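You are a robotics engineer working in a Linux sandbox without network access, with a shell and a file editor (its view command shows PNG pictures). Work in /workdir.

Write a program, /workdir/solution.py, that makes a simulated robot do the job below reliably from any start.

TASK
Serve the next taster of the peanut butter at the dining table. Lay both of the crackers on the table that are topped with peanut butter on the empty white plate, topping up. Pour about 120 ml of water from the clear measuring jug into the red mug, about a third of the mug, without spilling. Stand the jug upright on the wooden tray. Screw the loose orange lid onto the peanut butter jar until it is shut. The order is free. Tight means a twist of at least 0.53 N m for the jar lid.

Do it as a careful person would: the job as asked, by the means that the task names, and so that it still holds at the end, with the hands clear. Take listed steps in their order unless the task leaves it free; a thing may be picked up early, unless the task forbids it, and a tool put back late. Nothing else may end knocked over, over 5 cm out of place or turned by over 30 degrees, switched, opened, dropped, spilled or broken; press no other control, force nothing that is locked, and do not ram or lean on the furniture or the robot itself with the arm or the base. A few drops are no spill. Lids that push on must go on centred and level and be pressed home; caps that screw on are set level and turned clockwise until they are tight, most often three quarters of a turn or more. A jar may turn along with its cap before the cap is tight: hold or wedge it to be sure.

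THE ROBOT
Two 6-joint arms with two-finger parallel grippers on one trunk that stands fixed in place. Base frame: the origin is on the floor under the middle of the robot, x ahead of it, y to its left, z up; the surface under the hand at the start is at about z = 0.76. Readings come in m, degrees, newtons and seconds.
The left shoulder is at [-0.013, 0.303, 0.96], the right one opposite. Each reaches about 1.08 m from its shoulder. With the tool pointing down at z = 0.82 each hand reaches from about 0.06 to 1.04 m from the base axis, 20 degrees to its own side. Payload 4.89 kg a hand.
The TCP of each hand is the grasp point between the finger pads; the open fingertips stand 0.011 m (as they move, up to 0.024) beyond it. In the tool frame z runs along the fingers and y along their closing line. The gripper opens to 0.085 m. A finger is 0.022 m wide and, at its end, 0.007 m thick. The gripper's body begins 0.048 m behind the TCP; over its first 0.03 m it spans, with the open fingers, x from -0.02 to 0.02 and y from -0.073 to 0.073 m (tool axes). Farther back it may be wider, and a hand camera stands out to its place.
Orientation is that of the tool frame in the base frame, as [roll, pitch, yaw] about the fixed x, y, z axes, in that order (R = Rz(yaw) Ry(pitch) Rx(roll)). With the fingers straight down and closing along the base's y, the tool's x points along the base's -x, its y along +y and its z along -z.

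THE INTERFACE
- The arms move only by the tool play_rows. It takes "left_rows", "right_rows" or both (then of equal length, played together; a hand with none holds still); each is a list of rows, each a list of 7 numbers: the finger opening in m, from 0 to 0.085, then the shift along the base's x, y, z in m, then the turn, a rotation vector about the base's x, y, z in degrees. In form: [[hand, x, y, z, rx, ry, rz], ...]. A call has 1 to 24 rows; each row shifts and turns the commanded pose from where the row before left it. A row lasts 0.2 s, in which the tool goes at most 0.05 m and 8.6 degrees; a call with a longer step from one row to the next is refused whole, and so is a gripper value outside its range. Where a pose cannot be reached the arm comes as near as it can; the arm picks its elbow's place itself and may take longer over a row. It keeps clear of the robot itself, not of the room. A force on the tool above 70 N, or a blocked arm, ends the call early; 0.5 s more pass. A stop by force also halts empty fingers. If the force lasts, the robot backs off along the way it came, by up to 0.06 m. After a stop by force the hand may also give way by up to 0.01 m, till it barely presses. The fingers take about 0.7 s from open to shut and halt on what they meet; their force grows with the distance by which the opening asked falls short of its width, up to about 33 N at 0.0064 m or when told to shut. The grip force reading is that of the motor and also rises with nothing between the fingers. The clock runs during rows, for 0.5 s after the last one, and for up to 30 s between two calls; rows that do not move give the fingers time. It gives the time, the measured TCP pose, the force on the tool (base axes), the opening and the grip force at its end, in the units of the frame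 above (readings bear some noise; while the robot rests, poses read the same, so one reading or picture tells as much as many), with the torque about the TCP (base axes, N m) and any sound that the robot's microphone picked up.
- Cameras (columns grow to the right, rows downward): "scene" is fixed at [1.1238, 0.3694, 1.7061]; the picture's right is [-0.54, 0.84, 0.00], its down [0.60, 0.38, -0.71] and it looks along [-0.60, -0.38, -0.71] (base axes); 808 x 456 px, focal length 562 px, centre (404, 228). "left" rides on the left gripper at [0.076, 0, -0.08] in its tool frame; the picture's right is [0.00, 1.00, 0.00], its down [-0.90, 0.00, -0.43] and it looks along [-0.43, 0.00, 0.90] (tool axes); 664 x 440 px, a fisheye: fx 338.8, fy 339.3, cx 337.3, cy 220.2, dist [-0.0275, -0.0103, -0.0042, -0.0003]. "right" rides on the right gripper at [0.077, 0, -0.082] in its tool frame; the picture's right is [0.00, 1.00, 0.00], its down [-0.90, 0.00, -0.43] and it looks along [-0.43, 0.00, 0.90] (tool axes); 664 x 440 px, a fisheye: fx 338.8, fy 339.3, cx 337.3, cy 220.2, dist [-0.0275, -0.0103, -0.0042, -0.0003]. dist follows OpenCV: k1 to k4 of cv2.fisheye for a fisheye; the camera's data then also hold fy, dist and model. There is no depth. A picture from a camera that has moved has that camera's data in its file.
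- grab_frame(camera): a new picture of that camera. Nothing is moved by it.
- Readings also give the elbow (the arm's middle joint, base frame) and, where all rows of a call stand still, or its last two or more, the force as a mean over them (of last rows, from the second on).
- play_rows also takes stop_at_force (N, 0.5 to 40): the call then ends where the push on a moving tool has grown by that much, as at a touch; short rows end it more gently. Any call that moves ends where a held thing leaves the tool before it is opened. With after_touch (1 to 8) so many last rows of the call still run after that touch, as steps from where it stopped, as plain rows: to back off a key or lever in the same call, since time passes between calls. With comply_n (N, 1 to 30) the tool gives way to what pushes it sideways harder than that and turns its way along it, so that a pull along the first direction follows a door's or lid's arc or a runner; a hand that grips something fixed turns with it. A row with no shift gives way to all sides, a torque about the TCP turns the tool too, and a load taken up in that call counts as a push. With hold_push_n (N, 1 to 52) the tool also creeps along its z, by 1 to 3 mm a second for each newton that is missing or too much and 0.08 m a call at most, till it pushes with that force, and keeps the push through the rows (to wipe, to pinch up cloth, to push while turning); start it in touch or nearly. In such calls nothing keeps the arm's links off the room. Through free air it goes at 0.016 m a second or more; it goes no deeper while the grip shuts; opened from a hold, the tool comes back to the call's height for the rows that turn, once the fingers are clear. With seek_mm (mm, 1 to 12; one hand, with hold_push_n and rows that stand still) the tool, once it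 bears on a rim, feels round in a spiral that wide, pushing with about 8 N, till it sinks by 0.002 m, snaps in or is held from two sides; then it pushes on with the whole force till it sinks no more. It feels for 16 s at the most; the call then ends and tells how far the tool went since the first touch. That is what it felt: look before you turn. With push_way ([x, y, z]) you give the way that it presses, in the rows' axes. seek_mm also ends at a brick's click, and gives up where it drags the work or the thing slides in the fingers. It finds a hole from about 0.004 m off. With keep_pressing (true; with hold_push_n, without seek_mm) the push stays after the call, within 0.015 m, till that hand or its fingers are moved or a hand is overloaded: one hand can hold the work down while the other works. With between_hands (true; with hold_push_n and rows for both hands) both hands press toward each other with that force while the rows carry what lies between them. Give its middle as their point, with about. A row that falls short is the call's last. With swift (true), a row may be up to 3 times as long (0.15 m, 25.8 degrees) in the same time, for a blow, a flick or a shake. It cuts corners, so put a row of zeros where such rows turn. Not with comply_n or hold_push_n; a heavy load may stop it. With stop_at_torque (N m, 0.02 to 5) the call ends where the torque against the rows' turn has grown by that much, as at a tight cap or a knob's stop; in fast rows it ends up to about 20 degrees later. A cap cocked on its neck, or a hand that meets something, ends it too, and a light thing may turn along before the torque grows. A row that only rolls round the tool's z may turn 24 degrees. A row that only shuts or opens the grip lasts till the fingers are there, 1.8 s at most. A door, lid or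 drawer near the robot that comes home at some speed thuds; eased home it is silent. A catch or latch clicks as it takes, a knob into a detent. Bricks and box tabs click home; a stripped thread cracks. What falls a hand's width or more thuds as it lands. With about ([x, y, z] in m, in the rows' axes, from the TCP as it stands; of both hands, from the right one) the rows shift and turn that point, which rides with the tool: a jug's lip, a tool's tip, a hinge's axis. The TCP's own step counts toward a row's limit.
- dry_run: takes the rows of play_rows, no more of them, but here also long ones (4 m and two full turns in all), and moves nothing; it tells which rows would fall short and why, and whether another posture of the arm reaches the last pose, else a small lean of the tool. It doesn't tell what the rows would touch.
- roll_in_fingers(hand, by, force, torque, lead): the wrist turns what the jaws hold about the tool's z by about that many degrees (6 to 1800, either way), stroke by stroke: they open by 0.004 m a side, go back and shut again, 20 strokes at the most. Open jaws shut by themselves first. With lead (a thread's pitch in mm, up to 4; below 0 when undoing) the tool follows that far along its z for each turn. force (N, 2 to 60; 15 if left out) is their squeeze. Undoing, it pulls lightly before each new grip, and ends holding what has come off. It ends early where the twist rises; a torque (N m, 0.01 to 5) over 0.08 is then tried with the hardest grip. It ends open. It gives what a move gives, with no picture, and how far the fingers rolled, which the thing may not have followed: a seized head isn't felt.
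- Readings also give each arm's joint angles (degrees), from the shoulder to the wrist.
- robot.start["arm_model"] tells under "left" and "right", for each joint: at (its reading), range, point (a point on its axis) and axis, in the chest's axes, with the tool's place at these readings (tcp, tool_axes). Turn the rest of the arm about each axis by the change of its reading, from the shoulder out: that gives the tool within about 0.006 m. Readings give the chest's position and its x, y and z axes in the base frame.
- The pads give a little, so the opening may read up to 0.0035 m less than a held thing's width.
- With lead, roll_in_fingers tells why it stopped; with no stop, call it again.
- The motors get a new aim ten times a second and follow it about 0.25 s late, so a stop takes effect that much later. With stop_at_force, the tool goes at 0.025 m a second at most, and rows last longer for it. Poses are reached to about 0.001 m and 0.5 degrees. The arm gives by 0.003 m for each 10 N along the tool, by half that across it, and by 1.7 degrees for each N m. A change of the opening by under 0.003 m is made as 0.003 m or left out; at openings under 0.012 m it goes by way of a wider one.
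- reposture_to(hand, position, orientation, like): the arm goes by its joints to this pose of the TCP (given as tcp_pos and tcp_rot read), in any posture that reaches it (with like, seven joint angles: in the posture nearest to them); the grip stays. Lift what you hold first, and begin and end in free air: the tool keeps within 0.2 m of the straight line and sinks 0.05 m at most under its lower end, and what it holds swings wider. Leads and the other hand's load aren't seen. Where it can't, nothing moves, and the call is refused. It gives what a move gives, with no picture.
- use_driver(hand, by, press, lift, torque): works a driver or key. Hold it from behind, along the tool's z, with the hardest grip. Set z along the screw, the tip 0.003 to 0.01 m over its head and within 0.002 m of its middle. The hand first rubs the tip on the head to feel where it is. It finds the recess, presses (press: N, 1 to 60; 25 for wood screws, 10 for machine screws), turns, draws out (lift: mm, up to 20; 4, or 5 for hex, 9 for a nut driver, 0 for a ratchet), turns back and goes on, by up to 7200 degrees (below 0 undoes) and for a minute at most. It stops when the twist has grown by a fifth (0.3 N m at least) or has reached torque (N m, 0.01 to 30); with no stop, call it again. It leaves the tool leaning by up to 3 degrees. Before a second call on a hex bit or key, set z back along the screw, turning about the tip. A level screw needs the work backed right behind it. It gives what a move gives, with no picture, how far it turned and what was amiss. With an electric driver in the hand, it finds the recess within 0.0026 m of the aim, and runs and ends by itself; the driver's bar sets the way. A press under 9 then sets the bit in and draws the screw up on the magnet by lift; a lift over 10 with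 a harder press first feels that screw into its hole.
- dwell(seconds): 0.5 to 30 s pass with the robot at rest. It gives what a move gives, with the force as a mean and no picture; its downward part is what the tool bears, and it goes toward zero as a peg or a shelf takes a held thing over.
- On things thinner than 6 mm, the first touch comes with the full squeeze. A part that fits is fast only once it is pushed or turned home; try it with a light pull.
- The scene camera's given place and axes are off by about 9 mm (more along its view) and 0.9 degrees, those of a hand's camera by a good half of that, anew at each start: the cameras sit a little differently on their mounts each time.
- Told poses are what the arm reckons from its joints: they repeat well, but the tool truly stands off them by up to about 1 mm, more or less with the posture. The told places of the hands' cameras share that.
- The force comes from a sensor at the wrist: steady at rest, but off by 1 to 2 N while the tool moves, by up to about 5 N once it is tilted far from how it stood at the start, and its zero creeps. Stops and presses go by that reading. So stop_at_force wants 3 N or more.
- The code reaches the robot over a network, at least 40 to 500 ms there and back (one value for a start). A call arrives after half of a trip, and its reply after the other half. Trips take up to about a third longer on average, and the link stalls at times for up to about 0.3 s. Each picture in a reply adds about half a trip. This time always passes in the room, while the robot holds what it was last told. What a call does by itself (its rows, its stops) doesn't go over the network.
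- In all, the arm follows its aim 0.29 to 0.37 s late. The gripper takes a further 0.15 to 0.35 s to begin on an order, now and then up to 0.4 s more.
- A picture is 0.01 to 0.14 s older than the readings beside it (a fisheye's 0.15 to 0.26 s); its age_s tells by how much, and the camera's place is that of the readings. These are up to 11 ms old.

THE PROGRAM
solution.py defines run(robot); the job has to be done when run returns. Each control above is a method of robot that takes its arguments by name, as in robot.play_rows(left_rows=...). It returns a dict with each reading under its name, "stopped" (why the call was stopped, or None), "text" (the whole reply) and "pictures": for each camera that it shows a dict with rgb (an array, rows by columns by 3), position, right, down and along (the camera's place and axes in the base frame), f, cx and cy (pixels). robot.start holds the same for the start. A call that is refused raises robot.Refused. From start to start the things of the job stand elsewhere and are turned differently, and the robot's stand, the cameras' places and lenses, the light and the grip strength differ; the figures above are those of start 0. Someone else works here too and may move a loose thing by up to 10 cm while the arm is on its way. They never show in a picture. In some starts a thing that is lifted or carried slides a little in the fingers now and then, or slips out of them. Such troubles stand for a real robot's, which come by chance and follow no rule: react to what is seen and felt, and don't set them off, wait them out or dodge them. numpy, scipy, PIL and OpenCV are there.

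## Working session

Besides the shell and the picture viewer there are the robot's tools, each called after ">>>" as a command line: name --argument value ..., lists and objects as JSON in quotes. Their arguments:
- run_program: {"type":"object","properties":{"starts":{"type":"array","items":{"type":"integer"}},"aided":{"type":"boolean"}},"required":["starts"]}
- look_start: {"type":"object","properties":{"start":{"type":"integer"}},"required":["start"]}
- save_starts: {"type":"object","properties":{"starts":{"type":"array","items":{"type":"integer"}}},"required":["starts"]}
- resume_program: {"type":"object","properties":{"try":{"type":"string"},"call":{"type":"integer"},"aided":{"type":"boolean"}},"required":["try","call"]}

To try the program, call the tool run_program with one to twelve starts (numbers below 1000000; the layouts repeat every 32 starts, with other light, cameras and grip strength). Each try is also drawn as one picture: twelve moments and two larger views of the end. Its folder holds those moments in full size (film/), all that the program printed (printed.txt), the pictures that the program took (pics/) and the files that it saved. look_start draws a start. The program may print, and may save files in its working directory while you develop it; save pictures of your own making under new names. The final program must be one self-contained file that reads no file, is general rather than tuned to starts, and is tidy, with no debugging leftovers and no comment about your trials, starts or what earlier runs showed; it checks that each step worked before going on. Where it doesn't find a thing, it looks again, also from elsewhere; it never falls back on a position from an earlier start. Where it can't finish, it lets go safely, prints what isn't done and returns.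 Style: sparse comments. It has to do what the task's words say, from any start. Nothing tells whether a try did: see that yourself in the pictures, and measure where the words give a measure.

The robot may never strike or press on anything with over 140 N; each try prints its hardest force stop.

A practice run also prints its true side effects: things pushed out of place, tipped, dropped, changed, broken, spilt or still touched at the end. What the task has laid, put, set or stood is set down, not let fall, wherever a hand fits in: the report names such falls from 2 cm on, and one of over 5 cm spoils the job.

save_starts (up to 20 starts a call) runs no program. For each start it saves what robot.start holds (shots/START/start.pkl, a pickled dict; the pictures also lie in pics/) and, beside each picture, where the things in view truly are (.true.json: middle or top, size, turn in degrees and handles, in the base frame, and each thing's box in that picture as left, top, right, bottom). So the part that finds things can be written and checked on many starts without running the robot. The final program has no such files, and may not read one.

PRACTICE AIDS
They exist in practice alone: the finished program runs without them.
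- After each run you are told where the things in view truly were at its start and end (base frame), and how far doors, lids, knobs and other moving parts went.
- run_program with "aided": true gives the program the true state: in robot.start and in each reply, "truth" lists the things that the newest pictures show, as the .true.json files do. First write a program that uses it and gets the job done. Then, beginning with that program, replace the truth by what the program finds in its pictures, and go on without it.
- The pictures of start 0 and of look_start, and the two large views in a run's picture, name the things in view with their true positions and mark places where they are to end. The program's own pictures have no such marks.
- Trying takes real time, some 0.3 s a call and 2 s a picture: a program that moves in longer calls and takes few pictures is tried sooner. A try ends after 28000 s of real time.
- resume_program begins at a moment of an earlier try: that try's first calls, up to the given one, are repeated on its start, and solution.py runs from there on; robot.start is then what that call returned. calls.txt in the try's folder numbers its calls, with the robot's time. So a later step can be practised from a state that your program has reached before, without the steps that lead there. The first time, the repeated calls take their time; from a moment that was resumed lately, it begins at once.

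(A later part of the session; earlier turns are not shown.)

>>> run_program --starts '[3,11,12,15]' --aided true

```text
start 3: the program ran to its end; ended at 262 s after 148 calls; force stops 0; side effects: none; picture: runs/028_start3/film.png
truly, at the start (base frame, m): topped cracker middle [0.499, -0.4, 0.762], turned 133.0 degrees; snack plate middle [0.62, -0.08, 0.77], turned 180.0 degrees; topped cracker middle [0.523, -0.484, 0.762], turned -170.0 degrees; measuring jug middle [0.372, -0.156, 0.832], turned -98.0 degrees; mug middle [0.323, 0.181, 0.807], turned 131.0 degrees; wooden tray middle [0.349, 0.417, 0.791], turned -177.0 degrees; peanut butter jar middle [0.639, -0.548, 0.808], turned -63.0 degrees; mini pumpkin middle [0.39, -0.728, 0.957], turned -160.0 degrees; frozen button middle [0.443, -0.674, 0.837], slid to -0.0 (shut 0.0, open 0.002); peanut butter dollop middle [0.524, -0.484, 0.768]; pine cone middle [0.629, -0.709, 0.943], turned -160.0 degrees; peanut butter dollop middle [0.498, -0.399, 0.769]; pepper shaker cap middle [0.603, -0.682, 0.864], turned 180.0 degrees; reheat button middle [0.443, -0.674, 0.813], slid to -0.0 (shut 0.0, open 0.002); browning dial middle [0.371, -0.656, 0.809], turned to 100.0 degrees (shut 0.0, open 250.0); cancel button middle [0.443, -0.674, 0.789], slid to -0.0 (shut 0.0, open 0.002)
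truly, at the end (base frame, m): topped cracker middle [0.499, -0.4, 0.762], turned 133.0 degrees; snack plate middle [0.62, -0.08, 0.77], turned 180.0 degrees; topped cracker middle [0.523, -0.484, 0.762], turned -170.0 degrees; measuring jug middle [0.35, 0.415, 0.841], turned -118.0 degrees; mug middle [0.323, 0.181, 0.807], turned 131.0 degrees; wooden tray middle [0.349, 0.417, 0.791], turned -177.0 degrees; peanut butter jar middle [0.639, -0.548, 0.808], turned -63.0 degrees; mug middle [0.685, 0.255, 0.807], turned 150.0 degrees; dip dish middle [0.74, 0.39, 0.775], turned 180.0 degrees; teaspoon middle [0.705, 0.085, 0.767], turned -85.0 degrees
truly, parts that move: frozen button slides from 0 (shut) to 2 (open) mm: -0 at the start, -0 to -0 on the way, -0 at the end; reheat button slides from 0 (shut) to 2 (open) mm: -0 at the start, -0 to -0 on the way, -0 at the end; browning dial turns from 0 (shut) to 250 (open) degrees: 100 at the start, 100 to 100 on the way, 100 at the end; cancel button slides from 0 (shut) to 2 (open) mm: -0 at the start, -0 to -0 on the way, -0 at the end; brew button slides from 0 (shut) to 2 (open) mm: -0 at the start, -0 to -0 on the way, -0 at the end; coffee maker lid turns from 0 (shut) to 100 (open) degrees: -0 at the start, -0 to -0 on the way, -0 at the end
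70 served misfit [-1 -1 -1]
129 served 118.872

start 11: the program ran to its end; ended at 465 s after 234 calls; force stops 0; side effects: none; picture: runs/028_start11/film.png
truly, at the start (base frame, m): topped cracker middle [0.576, -0.491, 0.762], turned 39.0 degrees; snack plate middle [0.62, -0.08, 0.77], turned -180.0 degrees; topped cracker middle [0.477, -0.195, 0.762], turned 79.0 degrees; measuring jug middle [0.37, -0.316, 0.832], turned 171.0 degrees; mug middle [0.401, 0.148, 0.807], turned 129.0 degrees; wooden tray middle [0.423, 0.435, 0.791], turned -179.0 degrees; peanut butter jar middle [0.768, -0.373, 0.808], turned 141.0 degrees; teaspoon middle [0.705, 0.085, 0.767], turned -85.0 degrees; mug middle [0.685, 0.255, 0.807], turned 150.0 degrees; peanut butter dollop middle [0.577, -0.49, 0.769]; jar lid middle [0.599, -0.256, 0.77], turned -180.0 degrees; peanut butter dollop middle [0.476, -0.196, 0.768]; teaspoon middle [0.762, 0.09, 0.767], turned -92.0 degrees; tasting card middle [0.67, -0.318, 0.76], its own corners [[0.766, -0.271, 0.76], [0.597, -0.24, 0.76], [0.574, -0.364, 0.76], [0.743, -0.395, 0.76]], 100% lying open; mini pumpkin middle [0.39, -0.728, 0.957], turned -160.0 degrees; pine cone middle [0.629, -0.709, 0.943], turned -160.0 degrees
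truly, at the end (base frame, m): topped cracker middle [0.576, -0.491, 0.762], turned 39.0 degrees; snack plate middle [0.62, -0.08, 0.77], turned -180.0 degrees; topped cracker middle [0.477, -0.195, 0.762], turned 79.0 degrees; measuring jug middle [0.415, 0.43, 0.841], turned 31.0 degrees; mug middle [0.401, 0.148, 0.807], turned 129.0 degrees; wooden tray middle [0.423, 0.435, 0.791], turned -179.0 degrees; peanut butter jar middle [0.768, -0.373, 0.808], turned 141.0 degrees; dip dish middle [0.74, 0.39, 0.775], turned -180.0 degrees; mug middle [0.685, 0.255, 0.807], turned 150.0 degrees; boxed cracker middle [0.841, 0.506, 0.783], turned -176.0 degrees; cracker box middle [0.9, 0.51, 0.802], turned -176.0 degrees; coffee tin lid middle [0.91, 0.34, 0.831], turned -110.0 degrees; boxed cracker middle [0.9, 0.51, 0.783], turned -176.0 degrees; boxed cracker middle [0.9, 0.51, 0.779], turned -176.0 degrees; coffee tin middle [0.91, 0.34, 0.796], turned -110.0 degrees; teaspoon middle [0.705, 0.085, 0.767], turned -85.0 degrees
truly, parts that move: frozen button slides from 0 (shut) to 2 (open) mm: -0 at the start, -0 to -0 on the way, -0 at the end; reheat button slides from 0 (shut) to 2 (open) mm: -0 at the start, -0 to -0 on the way, -0 at the end; brew button slides from 0 (shut) to 2 (open) mm: -0 at the start, -0 to -0 on the way, -0 at the end; stop button slides from 0 (shut) to 2 (open) mm: -0 at the start, -0 to -0 on the way, -0 at the end; coffee maker lid turns from 0 (shut) to 100 (open) degrees: -0 at the start, -0 to -0 on the way, -0 at the end; browning dial turns from 0 (shut) to 250 (open) degrees: 100 at the start, 100 to 100 on the way, 100 at the end; cancel button slides from 0 (shut) to 2 (open) mm: -0 at the start, -0 to -0 on the way,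 -0 at the end
69 served misfit [-1  1  1]
72 Trouble: there is no way to pour
96 served misfit [-1  1  1]
99 Trouble: there is no way to pour
123 served misfit [-1  1 -1]
126 Trouble: there is no way to pour
150 served misfit [1 1 1]
216 served 114.4599

start 12: the program ran to its end; ended at 301 s after 149 calls; force stops 0; side effects: none; picture: runs/028_start12/film.png
truly, at the start (base frame, m): topped cracker middle [0.703, -0.466, 0.762], turned 95.0 degrees; snack plate middle [0.67, -0.08, 0.77], turned -180.0 degrees; topped cracker middle [0.523, -0.423, 0.762], turned 88.0 degrees; measuring jug middle [0.489, -0.12, 0.832], turned 90.0 degrees; mug middle [0.435, 0.068, 0.807], turned 116.0 degrees; wooden tray middle [0.418, 0.39, 0.791], turned 170.0 degrees; peanut butter jar middle [0.746, -0.337, 0.808], turned 68.0 degrees; mini pumpkin middle [0.44, -0.728, 0.957], turned -160.0 degrees; pine cone middle [0.679, -0.709, 0.943], turned -160.0 degrees; peanut butter dollop middle [0.523, -0.424, 0.768]; frozen button middle [0.493, -0.674, 0.837], slid to -0.0 (shut 0.0, open 0.002); pepper shaker cap middle [0.653, -0.682, 0.864], turned -180.0 degrees; reheat button middle [0.493, -0.674, 0.813], slid to -0.0 (shut 0.0, open 0.002); silk flower bunch middle [0.424, -0.855, 1.049], turned 180.0 degrees; browning dial middle [0.421, -0.656, 0.809], turned to 100.0 degrees (shut 0.0, open 250.0); salt shaker cap middle [0.713, -0.682, 0.864], turned -180.0 degrees
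truly, at the end (base frame, m): topped cracker middle [0.703, -0.466, 0.762], turned 95.0 degrees; snack plate middle [0.67, -0.08, 0.77], turned -180.0 degrees; topped cracker middle [0.523, -0.423, 0.762], turned 88.0 degrees; measuring jug middle [0.414, 0.39, 0.841], turned 29.0 degrees; mug middle [0.435, 0.068, 0.807], turned 116.0 degrees; wooden tray middle [0.418, 0.39, 0.791], turned 170.0 degrees; peanut butter jar middle [0.746, -0.337, 0.808], turned 68.0 degrees; mug middle [0.735, 0.255, 0.807], turned 150.0 degrees; dip dish middle [0.79, 0.39, 0.775], turned -180.0 degrees; boxed cracker middle [0.891, 0.506, 0.783], turned -176.0 degrees; teaspoon middle [0.755, 0.085, 0.767], turned -85.0 degrees
truly, parts that move: frozen button slides from 0 (shut) to 2 (open) mm: -0 at the start, -0 to -0 on the way, -0 at the end; reheat button slides from 0 (shut) to 2 (open) mm: -0 at the start, -0 to -0 on the way, -0 at the end; browning dial turns from 0 (shut) to 250 (open) degrees: 100 at the start, 100 to 100 on the way, 100 at the end; brew button slides from 0 (shut) to 2 (open) mm: -0 at the start, -0 to -0 on the way, -0 at the end; stop button slides from 0 (shut) to 2 (open) mm: -0 at the start, -0 to -0 on the way, -0 at the end; strong button slides from 0 (shut) to 2 (open) mm: -0 at the start, -0 to -0 on the way, -0 at the end
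85 served misfit [-1 -1 -1]
132 served 117.1054

start 15: the program ran to its end; ended at 432 s after 200 calls; force stops 0; side effects: none; picture: runs/028_start15/film.png
truly, at the start (base frame, m): topped cracker middle [0.534, -0.359, 0.762], turned 90.0 degrees; snack plate middle [0.62, -0.08, 0.77], turned -180.0 degrees; topped cracker middle [0.505, -0.224, 0.762], turned 93.0 degrees; measuring jug middle [0.38, -0.211, 0.832], turned 94.0 degrees; mug middle [0.437, 0.097, 0.807], turned -121.0 degrees; wooden tray middle [0.407, 0.444, 0.791], turned -170.0 degrees; peanut butter jar middle [0.8, -0.322, 0.808], turned -38.0 degrees; mini pumpkin middle [0.39, -0.728, 0.957], turned -160.0 degrees; pine cone middle [0.629, -0.709, 0.943], turned -160.0 degrees; peanut butter dollop middle [0.534, -0.358, 0.769]; pepper shaker cap middle [0.603, -0.682, 0.864], turned -180.0 degrees; frozen button middle [0.443, -0.674, 0.837], slid to -0.0 (shut 0.0, open 0.002)
truly, at the end (base frame, m): topped cracker middle [0.534, -0.359, 0.762], turned 90.0 degrees; snack plate middle [0.62, -0.08, 0.77], turned -180.0 degrees; topped cracker middle [0.505, -0.224, 0.762], turned 93.0 degrees; measuring jug middle [0.396, 0.438, 0.841], turned 31.0 degrees; mug middle [0.437, 0.097, 0.807], turned -120.0 degrees; wooden tray middle [0.407, 0.444, 0.791], turned -170.0 degrees; peanut butter jar middle [0.8, -0.322, 0.808], turned -38.0 degrees; dip dish middle [0.74, 0.39, 0.775], turned -180.0 degrees; mug middle [0.685, 0.255, 0.807], turned 150.0 degrees; boxed cracker middle [0.841, 0.506, 0.783], turned -176.0 degrees; cracker box middle [0.9, 0.51, 0.802], turned -176.0 degrees; boxed cracker middle [0.9, 0.51, 0.783], turned -176.0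 degrees; boxed cracker middle [0.9, 0.51, 0.779], turned -176.0 degrees; coffee tin lid middle [0.91, 0.34, 0.831], turned -110.0 degrees; coffee tin middle [0.91, 0.34, 0.796], turned -110.0 degrees; teaspoon middle [0.705, 0.085, 0.767], turned -85.0 degrees
truly, parts that move: frozen button slides from 0 (shut) to 2 (open) mm: -0 at the start, -0 to -0 on the way, -0 at the end; brew button slides from 0 (shut) to 2 (open) mm: -0 at the start, -0 to -0 on the way, -0 at the end; coffee maker lid turns from 0 (shut) to 100 (open) degrees: -0 at the start, -0 to -0 on the way, -0 at the end
65 served misfit [-1  1 -1]
68 Trouble: there is no way to pour
91 served misfit [-1  1  1]
94 Trouble: there is no way to pour
117 served misfit [1 1 1]
182 served 120.641
```

```bash
cd /workdir && ls && wc -l src/*.py && cat build.sh && ls runs | tail -20
```

```text
__pycache__
build.sh
dev
out
pics
runs
shots
solution.py
src
start0
  350 src/10_core.py
  150 src/20_view.py
  129 src/25_match.py
  355 src/30_find.py
  333 src/40_table.py
  549 src/50_job.py
 1866 total
#!/bin/bash
# build.sh dev|final [extra files]
cd /workdir; m=$1; shift
case $m in
 final) cat src/*.py > solution.py;;
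 dev) cat src/*.py "$@" dev/rec.py > solution.py;;
 exp) cat src/[123]*.py "$@" dev/rec.py > solution.py;;
esac
python3 -m py_compile solution.py && wc -l solution.py
023_start5
024_start1
024_start10
024_start5
025_start1
025_start5
026_start13
026_start14
026_start19
026_start2
026_start3
026_start8
027_start20
027_start3
027_start5
027_start9
028_start11
028_start12
028_start15
028_start3
```

```bash
cd /workdir && cat src/50_job.py
```

```text
# ---------------------------------------------------------------- the job

SERVING = 120       # millilitres
TIGHT = 0.78        # newton metres
THREAD = 150        # a lid that binds before this turn is cocked


class Water:
    """The right hand pours while the left one's camera watches the level in the mug."""

    def __init__(self, table):
        self.table, self.hand, self.eye = table, table.right, table.left
        (self.jug,), (self.mug,), (self.tray,) = map(table.known, (Jug, Mug, Tray))
        self.served, self.stock, self.onset, self.azimuth = 0.0, None, 50.0, None

    def do(self):
        if not self.hand.load and apart(self.jug.position, self.tray.position) > 0.1:
            self.take_jug()
        if self.hand.load:
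            for _ in range(3):
                if self.served < SERVING - 12:
                    self.pour()
            self.stand_jug()
        if not self.jug.stands_in([self.hand.look(), self.eye.look(steady=True)], 0.03, Tray.floor):
            return "the jug was not seen upright on the tray"
        if abs(self.served - SERVING) > 20:
            return f"the mug holds about {self.served:.0f} ml"

    # Taking the jug

    def inspector(self):
        near = apart(self.jug.position, self.hand.chain.points[0]) < 0.3
        return self.table.employ(self.eye if near else self.hand)

    def rate_take(self, pose, grasp):
        tool = pose @ grasp
        hover = tool.backed(Jug.hover)
        here = self.table.comfort(self.hand, [], [hover.raised(0.05), hover, tool], opening=Jug.opening, skip=[self.jug])
        if here is None or here < 14:
            return None
        held = Jug.hanging(grasp)
        pouring = highest(self.rate_pour(azimuth, held, [tool]) for azimuth in range(45, 211, 15))
        return pouring and self.can_stand(held, tool) and here + pouring

    def can_stand(self, grasp, tool):
        return any(self.rate_stance(stance, grasp, [tool]) for stance in self.stances()) or None

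    def take_jug(self):
        table, hand, jug = self.table, self.hand, self.jug
        if self.stock is None:
            self.stock = table.gauge(self.inspector(), jug)
        if self.stock is None:
            raise Trouble("the water in the jug was not seen")
        for _ in range(3):
            eye = self.inspector()
            table.settle(eye, jug, lambda: overhead(jug.position, 0.225, 150))
            table.employ(hand)
            if any(self.rate_take(jug.pose, grasp) for grasp in jug.grasps()):
                break
            self.shift_jug()
        grasp = best(jug.grasps(), lambda grasp: self.rate_take(jug.pose, grasp), "take the jug by its handle")
        table.go(hand, (jug.pose @ grasp).backed(Jug.hover + 0.02), still=0)
        if not jug.stands_in([hand.look()], 0.012):
            raise Trouble("the jug is no longer where it was")
        table.seize(hand, jug, grasp)

    def plan_shift(self):
        """The hand, pinch and way for the least shift that brings the handle within reach."""
        table, jug = self.table, self.jug
        start, yaw = jug.position, jug.yaw

        def way(place, by, pinch):
            return lambda s: standing(start + s * (place - start), yaw + s * by) @ pinch

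        def rate(option):
            hand, pinch, place, by, taking = option
            poses = [way(place, by, pinch)(s) for s in np.linspace(0, 1, 13)]
            rating = table.comfort(hand, [], poses, opening=0.07, load=jug.balls(pinch), skip=[jug])
            return rating and rating + taking - 0.1 * abs(by)

        places = sorted(Grid(BARE, 0.04).points(0).reshape(-1, 3), key=lambda place: apart(place, start))
        for place in [start] + places[:40]:
            takings = {by: highest(self.rate_take(standing(place, yaw + by), grasp) for grasp in jug.grasps()) or 0
                       for by in range(-90, 91, 30)}
            for hand in (self.hand, self.eye):
                options = [(hand, pinch, place, by, taking) for by, taking in takings.items() if taking > 45
                           for pinch in jug.pinches()]
                if any(map(rate, options)):
                    _, pinch, _, by, _ = best(options, rate, "")
                    return hand, way(place, by, pinch), max(apart(place, start) / 0.012, abs(by) / 3.5, 1), pinch
        raise OutOfReach("there is no way to turn the jug's handle toward the hand")

    def shift_jug(self):
        """The pinch is a poor hold, so the jug stays just over the table."""
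        table, jug = self.table, self.jug
        table.rest(self.hand)
        hand, way, steps, pinch = self.plan_shift()
        table.employ(hand).grip(0.07)
        table.go(hand, way(0).backed(0.08), still=0)
        if not jug.stands_in([hand.look()], 0.008):
            raise Trouble("the jug is no longer where it was")
        hand.approach(way(0))
        if abs(hand.grip(0) - 0.048) > 0.004:
            raise Trouble("the jug is not squarely between the fingers")
        hand.move(way(0).raised(0.014), pace=0.2)
        hand.sweep(lambda s: way(s).raised(0.014), steps)
        hand.feel(0.03, 4.5)
        hand.release(0.07)
        hand.move(hand.pose.backed(0.08), pace=0.4, still=0)
        jug.stand(way(1) @ pinch.inverse)

    # Pouring

    def pouring(self, azimuth, tilt):
        """The jug's pose; as it tips, its lip comes forward and down over the middle of the mug."""
        away = max(1 - tilt / (self.onset - 4), 0)
        R = turn(azimuth * UP) @ turn([0, tilt, 0])
        height = max(0.125, 0.04 + (R @ (Jug.lip - [0.05, 0, 0]))[2]) + 0.02 * away
        lip = at_height(self.mug.position, height) - (0.005 + 0.08 * away) * heading(azimuth)
        return Pose(lip - R @ Jug.lip, R)

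    def rate_pour(self, azimuth, grasp, way=()):
        poses = [self.pouring(azimuth, tilt) @ grasp for tilt in range(0, 73, 12)]
        if abs(wrap(azimuth_of(poses[0].rotation[:, 2]) - 130)) > 80:
            return None     # the hand would be behind the mug
        rating = self.table.comfort(self.hand, way, poses, load=self.jug.balls(grasp), skip=[self.mug, self.jug])
        return rating and rating - 0.05 * abs(azimuth - 100)

    def watch_pose(self):
        """From where the left hand sees into the mug past the stream."""
        table, hand, eye = self.table, self.hand, self.eye
        angles = hand.plan([self.pouring(self.azimuth, tilt) @ hand.grasp for tilt in range(0, 73, 12)])
        swept = np.vstack([hand.chain.balls(q, hand.opening, hand.burden) for q in angles])

        def pose(side, spin):
            return overhead(self.mug.position + 0.125 * heading(side) - 0.076 * heading(side + spin), 0.19, side + spin)

        def rate(option):
            look = pose(*option)
            angles = eye.plan([look])
            if angles and (room := separation(eye.chain.balls(angles[-1], eye.opening), swept)) > 0.01:
                rating = table.comfort(eye, [], [look])
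                return rating and (rating + 400 * min(room, 0.06) - 0.1 * abs(option[0] - self.azimuth)
                                   + 150 * min(look.position[0], 0.3) + 1000 * min(table.way(eye, look)[0], 0.01))

        return pose(*best(product(range(15, 211, 15), (-70, 70)), rate, "watch the mug"))

    def pour(self):
        table, hand, eye, mug = self.table, self.hand, self.eye, self.mug
        self.onset = Jug.tilt_for(self.stock - self.served)
        for _ in range(3):
            table.settle(eye, mug, lambda: overhead((max(mug.position[0], 0.36), mug.position[1] + 0.13), 0.37, 120))
            self.azimuth = best(range(45, 211, 15), lambda azimuth: self.rate_pour(azimuth, hand.grasp), "pour")
            table.go(hand, self.pouring(self.azimuth, 0) @ hand.grasp, still=0)
            table.go(eye, self.watch_pose(), still=0)
            if table.confirm(eye, mug):
                break
        else:
            raise Trouble("the mug does not stay in its place")
        try:
            self.meter()
        finally:
            if hand.load:
                self.tip(self.onset - 9)
                hand.wait(1)
                self.tip(0)
        self.served = mug.water([eye.look()]) or self.served
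        print("served", self.served)

    def meter(self):
        """Tips the jug on for as long as the stream would fall short of the serving."""
        table, hand, eye, mug = self.table, self.hand, self.eye, self.mug
        enough = Jug.tilt_for(self.stock - SERVING)
        for tilt, leeway in ((10, 0.018), (self.onset - 14, 0.008), (self.onset - 5, 0.008)):
            self.tip(tilt)
            table.check_hold(hand, view := eye.look(), leeway=leeway)
        if not mug.stands_in([view], 0.006):
            raise Trouble("the mug is no longer where it was")
        tilt, history, sighted = self.onset, [], False
        self.tip(tilt)
        for _ in range(45):
            seen = mug.water([view := eye.look(steady=True)])
            if seen and seen < self.stock - Jug.keeps(tilt + 4):
                self.served, sighted = max(seen, self.served - 5), True
            history = history[-2:] + [(hand.readings["clock"], self.served)]
            flow = max(self.served - history[0][1], 0) / max(history[-1][0] - history[0][0], 1.0)
            print("meter", tilt, seen, mug.step, flow, hand.width)
            if self.served + 0.5 * flow > SERVING - 1:
                return
            believed = self.tilt
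            table.check_hold(hand, view, leeway=0.01)
            tilt += self.tilt - believed
            short = SERVING - self.served - 4 * flow
            if short > 0 and tilt < enough + 4 * sighted:
                tilt += np.clip(short / 110, 0.3, 0.8)
            self.tip(tilt)
        if not sighted:
            self.served = self.stock - Jug.keeps(tilt)

    @property
    def tilt(self):
        axis = (self.hand.pose @ self.hand.grasp.inverse).rotation[:, 2]
        return np.degrees(np.arctan2(axis @ heading(self.azimuth), axis[2]))

    def tip(self, tilt):
        """On the way to this tilt, the hand makes up for a slide of the jug."""
        hand, now = self.hand, self.tilt
        off = (self.pouring(self.azimuth, now) @ hand.grasp).inverse @ hand.pose
        twist = turn_vector(off.rotation)

        def way(s):
            rest = Pose((1 - s) * off.position, turn((1 - s) * twist))
            return self.pouring(self.azimuth, now + s * (tilt - now)) @ hand.grasp @ rest

        hand.sweep(way, max(abs(tilt - now) / 3, np.linalg.norm(twist) / 1.5, np.linalg.norm(off.position) / 0.003) + 0.1)

    # Standing it on the tray

    def stances(self):
        tray = self.tray
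        return [standing(tray.position + along * heading(tray.yaw) + 0.02 * heading(yaw), yaw, Tray.floor)
                for along in (0, -0.045, 0.045) for yaw in range(0, 360, 15)]

    def rate_stance(self, stance, grasp, way=()):
        tool = stance @ grasp
        rating = self.table.comfort(self.hand, way, [tool.raised(0.1), tool, tool.backed(Jug.hover)], skip=[self.tray])
        return rating and (rating - 150 * apart(stance.position, self.tray.position)
                           - 0.03 * abs(wrap(azimuth_of(stance.rotation[:, 0]) - self.jug.yaw)))

    def stand_jug(self):
        table, hand, eye, tray = self.table, self.hand, self.eye, self.tray
        for _ in range(3):
            table.settle(eye, tray, lambda: overhead((max(tray.position[0], 0.4), tray.position[1] + 0.06), 0.46, 90))
            stance = best(self.stances(), lambda stance: self.rate_stance(stance, hand.grasp), "stand the jug on the tray")
            table.go(hand, (stance @ hand.grasp).raised(0.09), still=0)
            if tray.stands_in([view := eye.look()], 0.02):
                break
        else:
            raise Trouble("the tray does not stay in its place")
        table.check_hold(hand, view, leeway=0.008)
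        table.set_down(hand, stance, rim=Tray.top)


class Crackers:
    """The right hand carries them just over the table, so that a slip does no harm."""

    def __init__(self, table):
        self.table, self.hand = table, table.right
        self.crackers, (self.plate,) = table.known(Cracker), table.known(Plate)

    def do(self):
        table, plate = self.table, self.plate
        table.employ(self.hand)
        for _ in range(5):
            for cracker in self.crackers:
                if not cracker.rating:
                    self.examine(cracker)
            table.settle(self.hand, plate, lambda: overhead(plate.position - [0.03, 0.05, 0], 0.2, 180))
            waiting = [cracker for cracker in self.crackers if not self.laid(cracker)]
            if not waiting:
                return None
            self.lay(min(waiting, key=lambda cracker: apart(cracker.position, plate.position)))
        raise Trouble("a cracker does not stay on the plate")

    def twin(self, cracker):
        return self.crackers[cracker is self.crackers[0]]

    def laid(self, cracker):
        """Whether it lies flat on the plate and leaves room for the other."""
        mine, other = (apart(one.position, self.plate.position) for one in (cracker, self.twin(cracker)))
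        return mine < 0.06 and cracker.tilt < 12 and cracker.pose.height < 0.013 and (mine > 0.018 or other < 0.06)

    def examine(self, cracker):
        """Looks for a cracker that may lie anyhow, then at it from four sides."""
        table, hand = self.table, self.hand
        for height, yaw, reach in ((0.2, 180, 0.1), (0.3, 250, 0.15), (0.36, 110, 0.25)):
            views = table.looks(hand, [overhead(cracker.position, height, yaw)])
            for seen in Cracker.find(views, around(cracker.position, reach), 2, [self.twin(cracker).position], 0.4):
                if seen.study(table.looks(hand, [overhead(seen.position, 0.15, yaw) for yaw in (280, 190, 100, 10)])):
                    vars(cracker).update(vars(seen))
                    return
        raise Trouble("a cracker is no longer to be seen")

    def choose_place(self, cracker, grasp):
        """Side by side, the first one farther from the second, with the fingers across the line between them."""
        middle, twin = self.plate.position, self.twin(cracker)
        across = azimuth_of(middle - twin.position)
        if self.laid(twin):
            distance, sides = max(0.07 - apart(middle, twin.position), 0.02), [across]
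        else:
            distance, sides = 0.035, across + np.arange(-60, 61, 20)
        options = [standing(middle + distance * heading(side), side + flip - azimuth_of(grasp.rotation[:, 0]), Plate.floor)
                   for side in sides for flip in (0, 180)]

        def rate(pose):
            tool = pose @ grasp
            rating = self.table.comfort(self.hand, [], [tool.raised(0.05), tool, tool.backed(cracker.hover)],
                                        skip=[self.plate, twin])
            return rating and rating + 300 * (pose.position - middle) @ heading(across)

        return best(options, rate, "reach the plate")

    def lay(self, cracker):
        table, hand, plate = self.table, self.hand, self.plate
        table.take(hand, cracker)
        place = self.choose_place(cracker, hand.grasp)
        if apart(cracker.position, plate.position) > 0.17:
            gate = Pose(plate.position + 0.15 * unit(cracker.position - plate.position), place.rotation)
            gate = gate.raised(cracker.lift) @ hand.grasp
            if table.way(hand, gate)[0] > cracker.slack:
                table.go(hand, gate, still=0)
        table.settle(hand, plate, lambda: (self.choose_place(cracker, hand.grasp) @ hand.grasp).raised(0.022))
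        table.set_down(hand, self.choose_place(cracker, hand.grasp))
        table.update(cracker, [hand.look()], 0.012)


class Closing:
    """The jar is brought to where one hand can hold it while the other screws the lid on."""

    def __init__(self, table):
        self.table, self.left, self.right = table, table.left, table.right
        (self.jar,), (self.lid,) = table.known(Jar), table.known(Lid)
        self.home, self.bench, self.turned, self.tight = None, None, 0.0, False

    def holding(self, place, azimuth=110):
        """The holder's poses: above the jar, behind it, and round it."""
        hold = Pose(at_height(place, 0.036) - 0.005 * heading(azimuth), frame(heading(azimuth, -18), UP))
        return hold.backed(0.05).raised(0.1), hold.backed(0.035), hold

    def bring_jar(self):
        table, hand, jar = self.table, self.right, self.jar
        if self.bench is not None:
            return
        grasp = table.reach_for(hand, jar)
        self.home = self.home or jar.pose
        table.seize(hand, jar, grasp)

        def rate(place):
            if hand.plan([standing(place, jar.yaw) @ hand.grasp]):
                return table.comfort(hand, [], self.holding(place), skip=[self.lid])

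        bench = table.free_place(jar, (0.42, -0.15), rate)
        table.set_down(hand, standing(bench, jar.yaw))
        self.bench = bench

    def do(self):
        if self.tight:
            return
        self.bring_jar()
        if isinstance(self.jar, ShutJar):
            self.hold_jar()
        else:
            self.fetch_lid()
            self.hold_jar()
            self.seat_lid()
        self.screw()
        self.let_go()

    def fetch_lid(self):
        """Gets the lid into the left hand, top up."""
        table, lid = self.table, self.lid
        if not lid.rating:
            table.search(table.employ(self.left if lid.position[1] > 0 else self.right), lid)
        for _ in range(2):
            hand = self.left if lid.top_up else self.right
            table.bring_to(hand, lid)
            grasp = table.reach_for(hand, lid)
            if lid.top_up == (hand is self.left):
                break
        table.seize(hand, lid, grasp)
        hand.grasp = Pose(grasp.position, downward(0))
        if hand is self.right:
            self.hand_over()

    def hand_over(self):
        """The right hand holds the lid out top first and the left takes it from that side."""
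        table, left, right, lid = self.table, self.left, self.right, self.lid

        def offering(place):
            return [Pose(at_height(place, 0.24), frame(heading(*way), UP)) for way in ((135, -30), (115, 20))]

        def rate(place):
            halfway, offer = offering(place)
            rating = table.comfort(right, [halfway], [offer, offer.backed(0.06)])
            return rating and rating - 60 * apart(place, (0.45, -0.15))

        halfway, offer = offering(best([(x, y) for x in (0.4, 0.45, 0.5) for y in (-0.15, -0.1, -0.05, 0)], rate,
                                       "hand the lid over"))
        table.go(right, Pose(halfway.position, right.pose.rotation), still=0)
        right.move(halfway, still=0)
        right.move(offer, pace=0.6)
        table.check_hold(right)
        top = right.pose @ right.grasp.inverse
        inward = top.rotation[:, 2]
        closing = right.pose.rotation[:, 1]
        meet = Pose(top.position - 0.0005 * inward, frame(inward, -closing * np.sign(closing[0])))
        left.grip(OPEN)
        table.go(left, Pose(meet.backed(0.1).raised(0.1).position, frame(-UP, meet.rotation[:, 0])), still=0)
        left.move(meet.backed(0.1), still=0)
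        left.move(meet.backed(0.035), pace=0.5, still=0)
        left.approach(meet)
        if abs(left.grip(0) - lid.span) > 0.004:
            left.release()
            left.move(meet.backed(0.1))
            raise Trouble("the left hand missed the lid")
        right.release()
        lid.top_up, left.load, left.grasp = True, lid, Pose(0.0185 * UP, downward(0))
        right.move(right.pose.backed(0.06), pace=0.5, still=0)
        left.move(left.pose.backed(0.06), pace=0.5, still=0)

    def hold_jar(self):
        table, left, right, jar = self.table, self.left, self.right, self.jar
        table.go(left, overhead(jar.position + [0, 0.17, 0], 0.24, 155), still=0)
        right.grip(OPEN)
        above, behind, hold = self.holding(jar.position)
        right.move(above)
        if table.update(jar, [right.look()], 0.03) is None:
            self.bench = None
            raise Trouble("the jar is not where it was stood")
        above, behind, hold = self.holding(jar.position)
        right.move(behind, pace=0.5, still=0)
        right.approach(hold)
        if abs(right.grip(0) - jar.span) > 0.004:
            raise Trouble("the jar is not squarely between the fingers")

    def seat_lid(self):
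        table, left, jar = self.table, self.left, self.jar
        table.go(left, overhead(jar.position - 0.06 * heading(150), 0.2, 150))
        if table.update(jar, [left.look()], 0.015) is None:
            raise Trouble("the jar's neck was not seen")
        table.check_hold(left)
        seated = standing(jar.position, 150 - azimuth_of(left.grasp.rotation[:, 0]), 0.084) @ left.grasp
        left.move(seated.raised(0.03), pace=0.5, still=0)
        left.move(seated.raised(0.02), pace=0.2)
        if not left.feel(0.03, 4):
            raise Trouble("the lid did not meet the jar")
        print("lid touch", left.pose.height - seated.height)
        if left.pose.height > seated.height + 0.004:
            left.play([[0] * 7] * 3, hold_push_n=8, seek_mm=6)
            print("lid sought", left.pose.height - seated.height)
        if abs(left.pose.height - seated.height) > 0.004:
            left.move(seated.raised(0.03), pace=0.3)
            raise Trouble("the lid does not sit on the neck")
        centre = (left.pose @ left.grasp.inverse).position
        left.release()
        shut = ShutJar(at_height(centre, 0))
        shut.yaw = jar.yaw
        table.things = [thing for thing in table.things if thing not in (jar, self.lid)] + [shut]
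        self.jar = shut

    def grip_lid(self, yaw):
        self.left.move(overhead(self.jar.position, 0.102, yaw))
        if abs(self.left.grip(0) - Lid.span) > 0.004:
            raise Trouble("the lid is not squarely between the fingers")

    def stroke(self):
        """Turns the lid on, by small steps once it resists; returns whether it will go no farther."""
        left, before, twists = self.left, self.turned, [0.0] * 30
        self.grip_lid(150)
        left.wait()
        free, start = left.read("moment")[2], left.yaw
        resists = left.play([[0, 0, 0, 0, 0, 0, -3]] * 24, hold_push_n=6, stop_at_torque=0.25)
        while True:
            self.turned = before + wrap(start - left.yaw)
            if not resists or self.turned - before > 90:
                return False
            left.wait()
            twists.append(left.read("moment")[2] - free)
            print("  twist", round(twists[-1], 2), round(self.turned, 1))
            pads_slip = np.mean(twists[-30:]) > 0.62
            if pads_slip or np.mean(twists[-3:]) > (TIGHT if self.turned > THREAD else 0.45):
                return True
            left.play([[0, 0, 0, 0, 0, 0, -np.clip(3 * (TIGHT - twists[-1]), 0.8, 2.5)]])

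    def turn_back(self):
        for _ in range(int(self.turned / 72 + 1.5)):
            self.grip_lid(80)
            self.left.play([[0, 0, 0, 0, 0, 0, 3]] * 24)
            self.left.release()
        self.turned = 0.0

    def screw(self):
        left = self.left
        if apart(left.pose.position, self.jar.position) > 0.02:
            left.grip(OPEN)
            self.table.go(left, overhead(self.jar.position, 0.14, 150))
            left.approach(overhead(self.jar.position, 0.102, 150))
        for _ in range(12):
            binds = self.stroke()
            self.tight = binds and self.turned > THREAD
            left.release()
            if self.tight:
                return
            if binds:
                self.turn_back()
        raise Trouble("the lid does not come tight")

    def let_go(self):
        left, right = self.left, self.right
        left.move(left.pose.raised(0.1), pace=0.5, still=0)
        self.table.rest(left)
        right.release()
        right.move(right.pose.backed(0.035), pace=0.3, still=0)
        right.move(right.pose.backed(0.015).raised(0.14), pace=0.6, still=0)

    def return_jar(self):
        table, hand, jar = self.table, self.right, self.jar
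        if self.home is None or apart(jar.position, self.home.position) < 0.015:
            return

        def then(grasp, hover):
            tool = self.home @ grasp
            return table.comfort(hand, [hover], [tool.raised(0.04), tool, tool.backed(jar.hover)], skip=[jar])

        table.take(hand, jar, then)
        table.set_down(hand, self.home)
        table.confirm(hand, jar)


def attempt(table, what, step, refused, tries=7):
    """Runs a step until it works; the step returns what is left amiss, if anything."""
    for _ in range(tries):
        try:
            amiss = step()
            break
        except (Trouble, refused) as trouble:
            amiss = trouble
            print("Trouble:", trouble)
        try:
            table.recover()
        except (Trouble, refused) as trouble:
            print("Trouble:", trouble)
    if amiss:
        print(f"Not done: {what} ({amiss})")
    return not amiss


def run(robot):
    table = Table(robot)
    if attempt(table, "the whole job", table.explore, robot.Refused, tries=3):
        water, closing, crackers = Water(table), Closing(table), Crackers(table)
        for what, step in (("pouring the water and standing the jug on the tray", water.do),
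                           ("screwing the lid on", closing.do),
                           ("laying the crackers on the plate", crackers.do),
                           ("putting the jar back", closing.return_jar)):
            attempt(table, what, step, robot.Refused)
    attempt(table, "drawing the hands back", table.finish, robot.Refused, tries=2)
```

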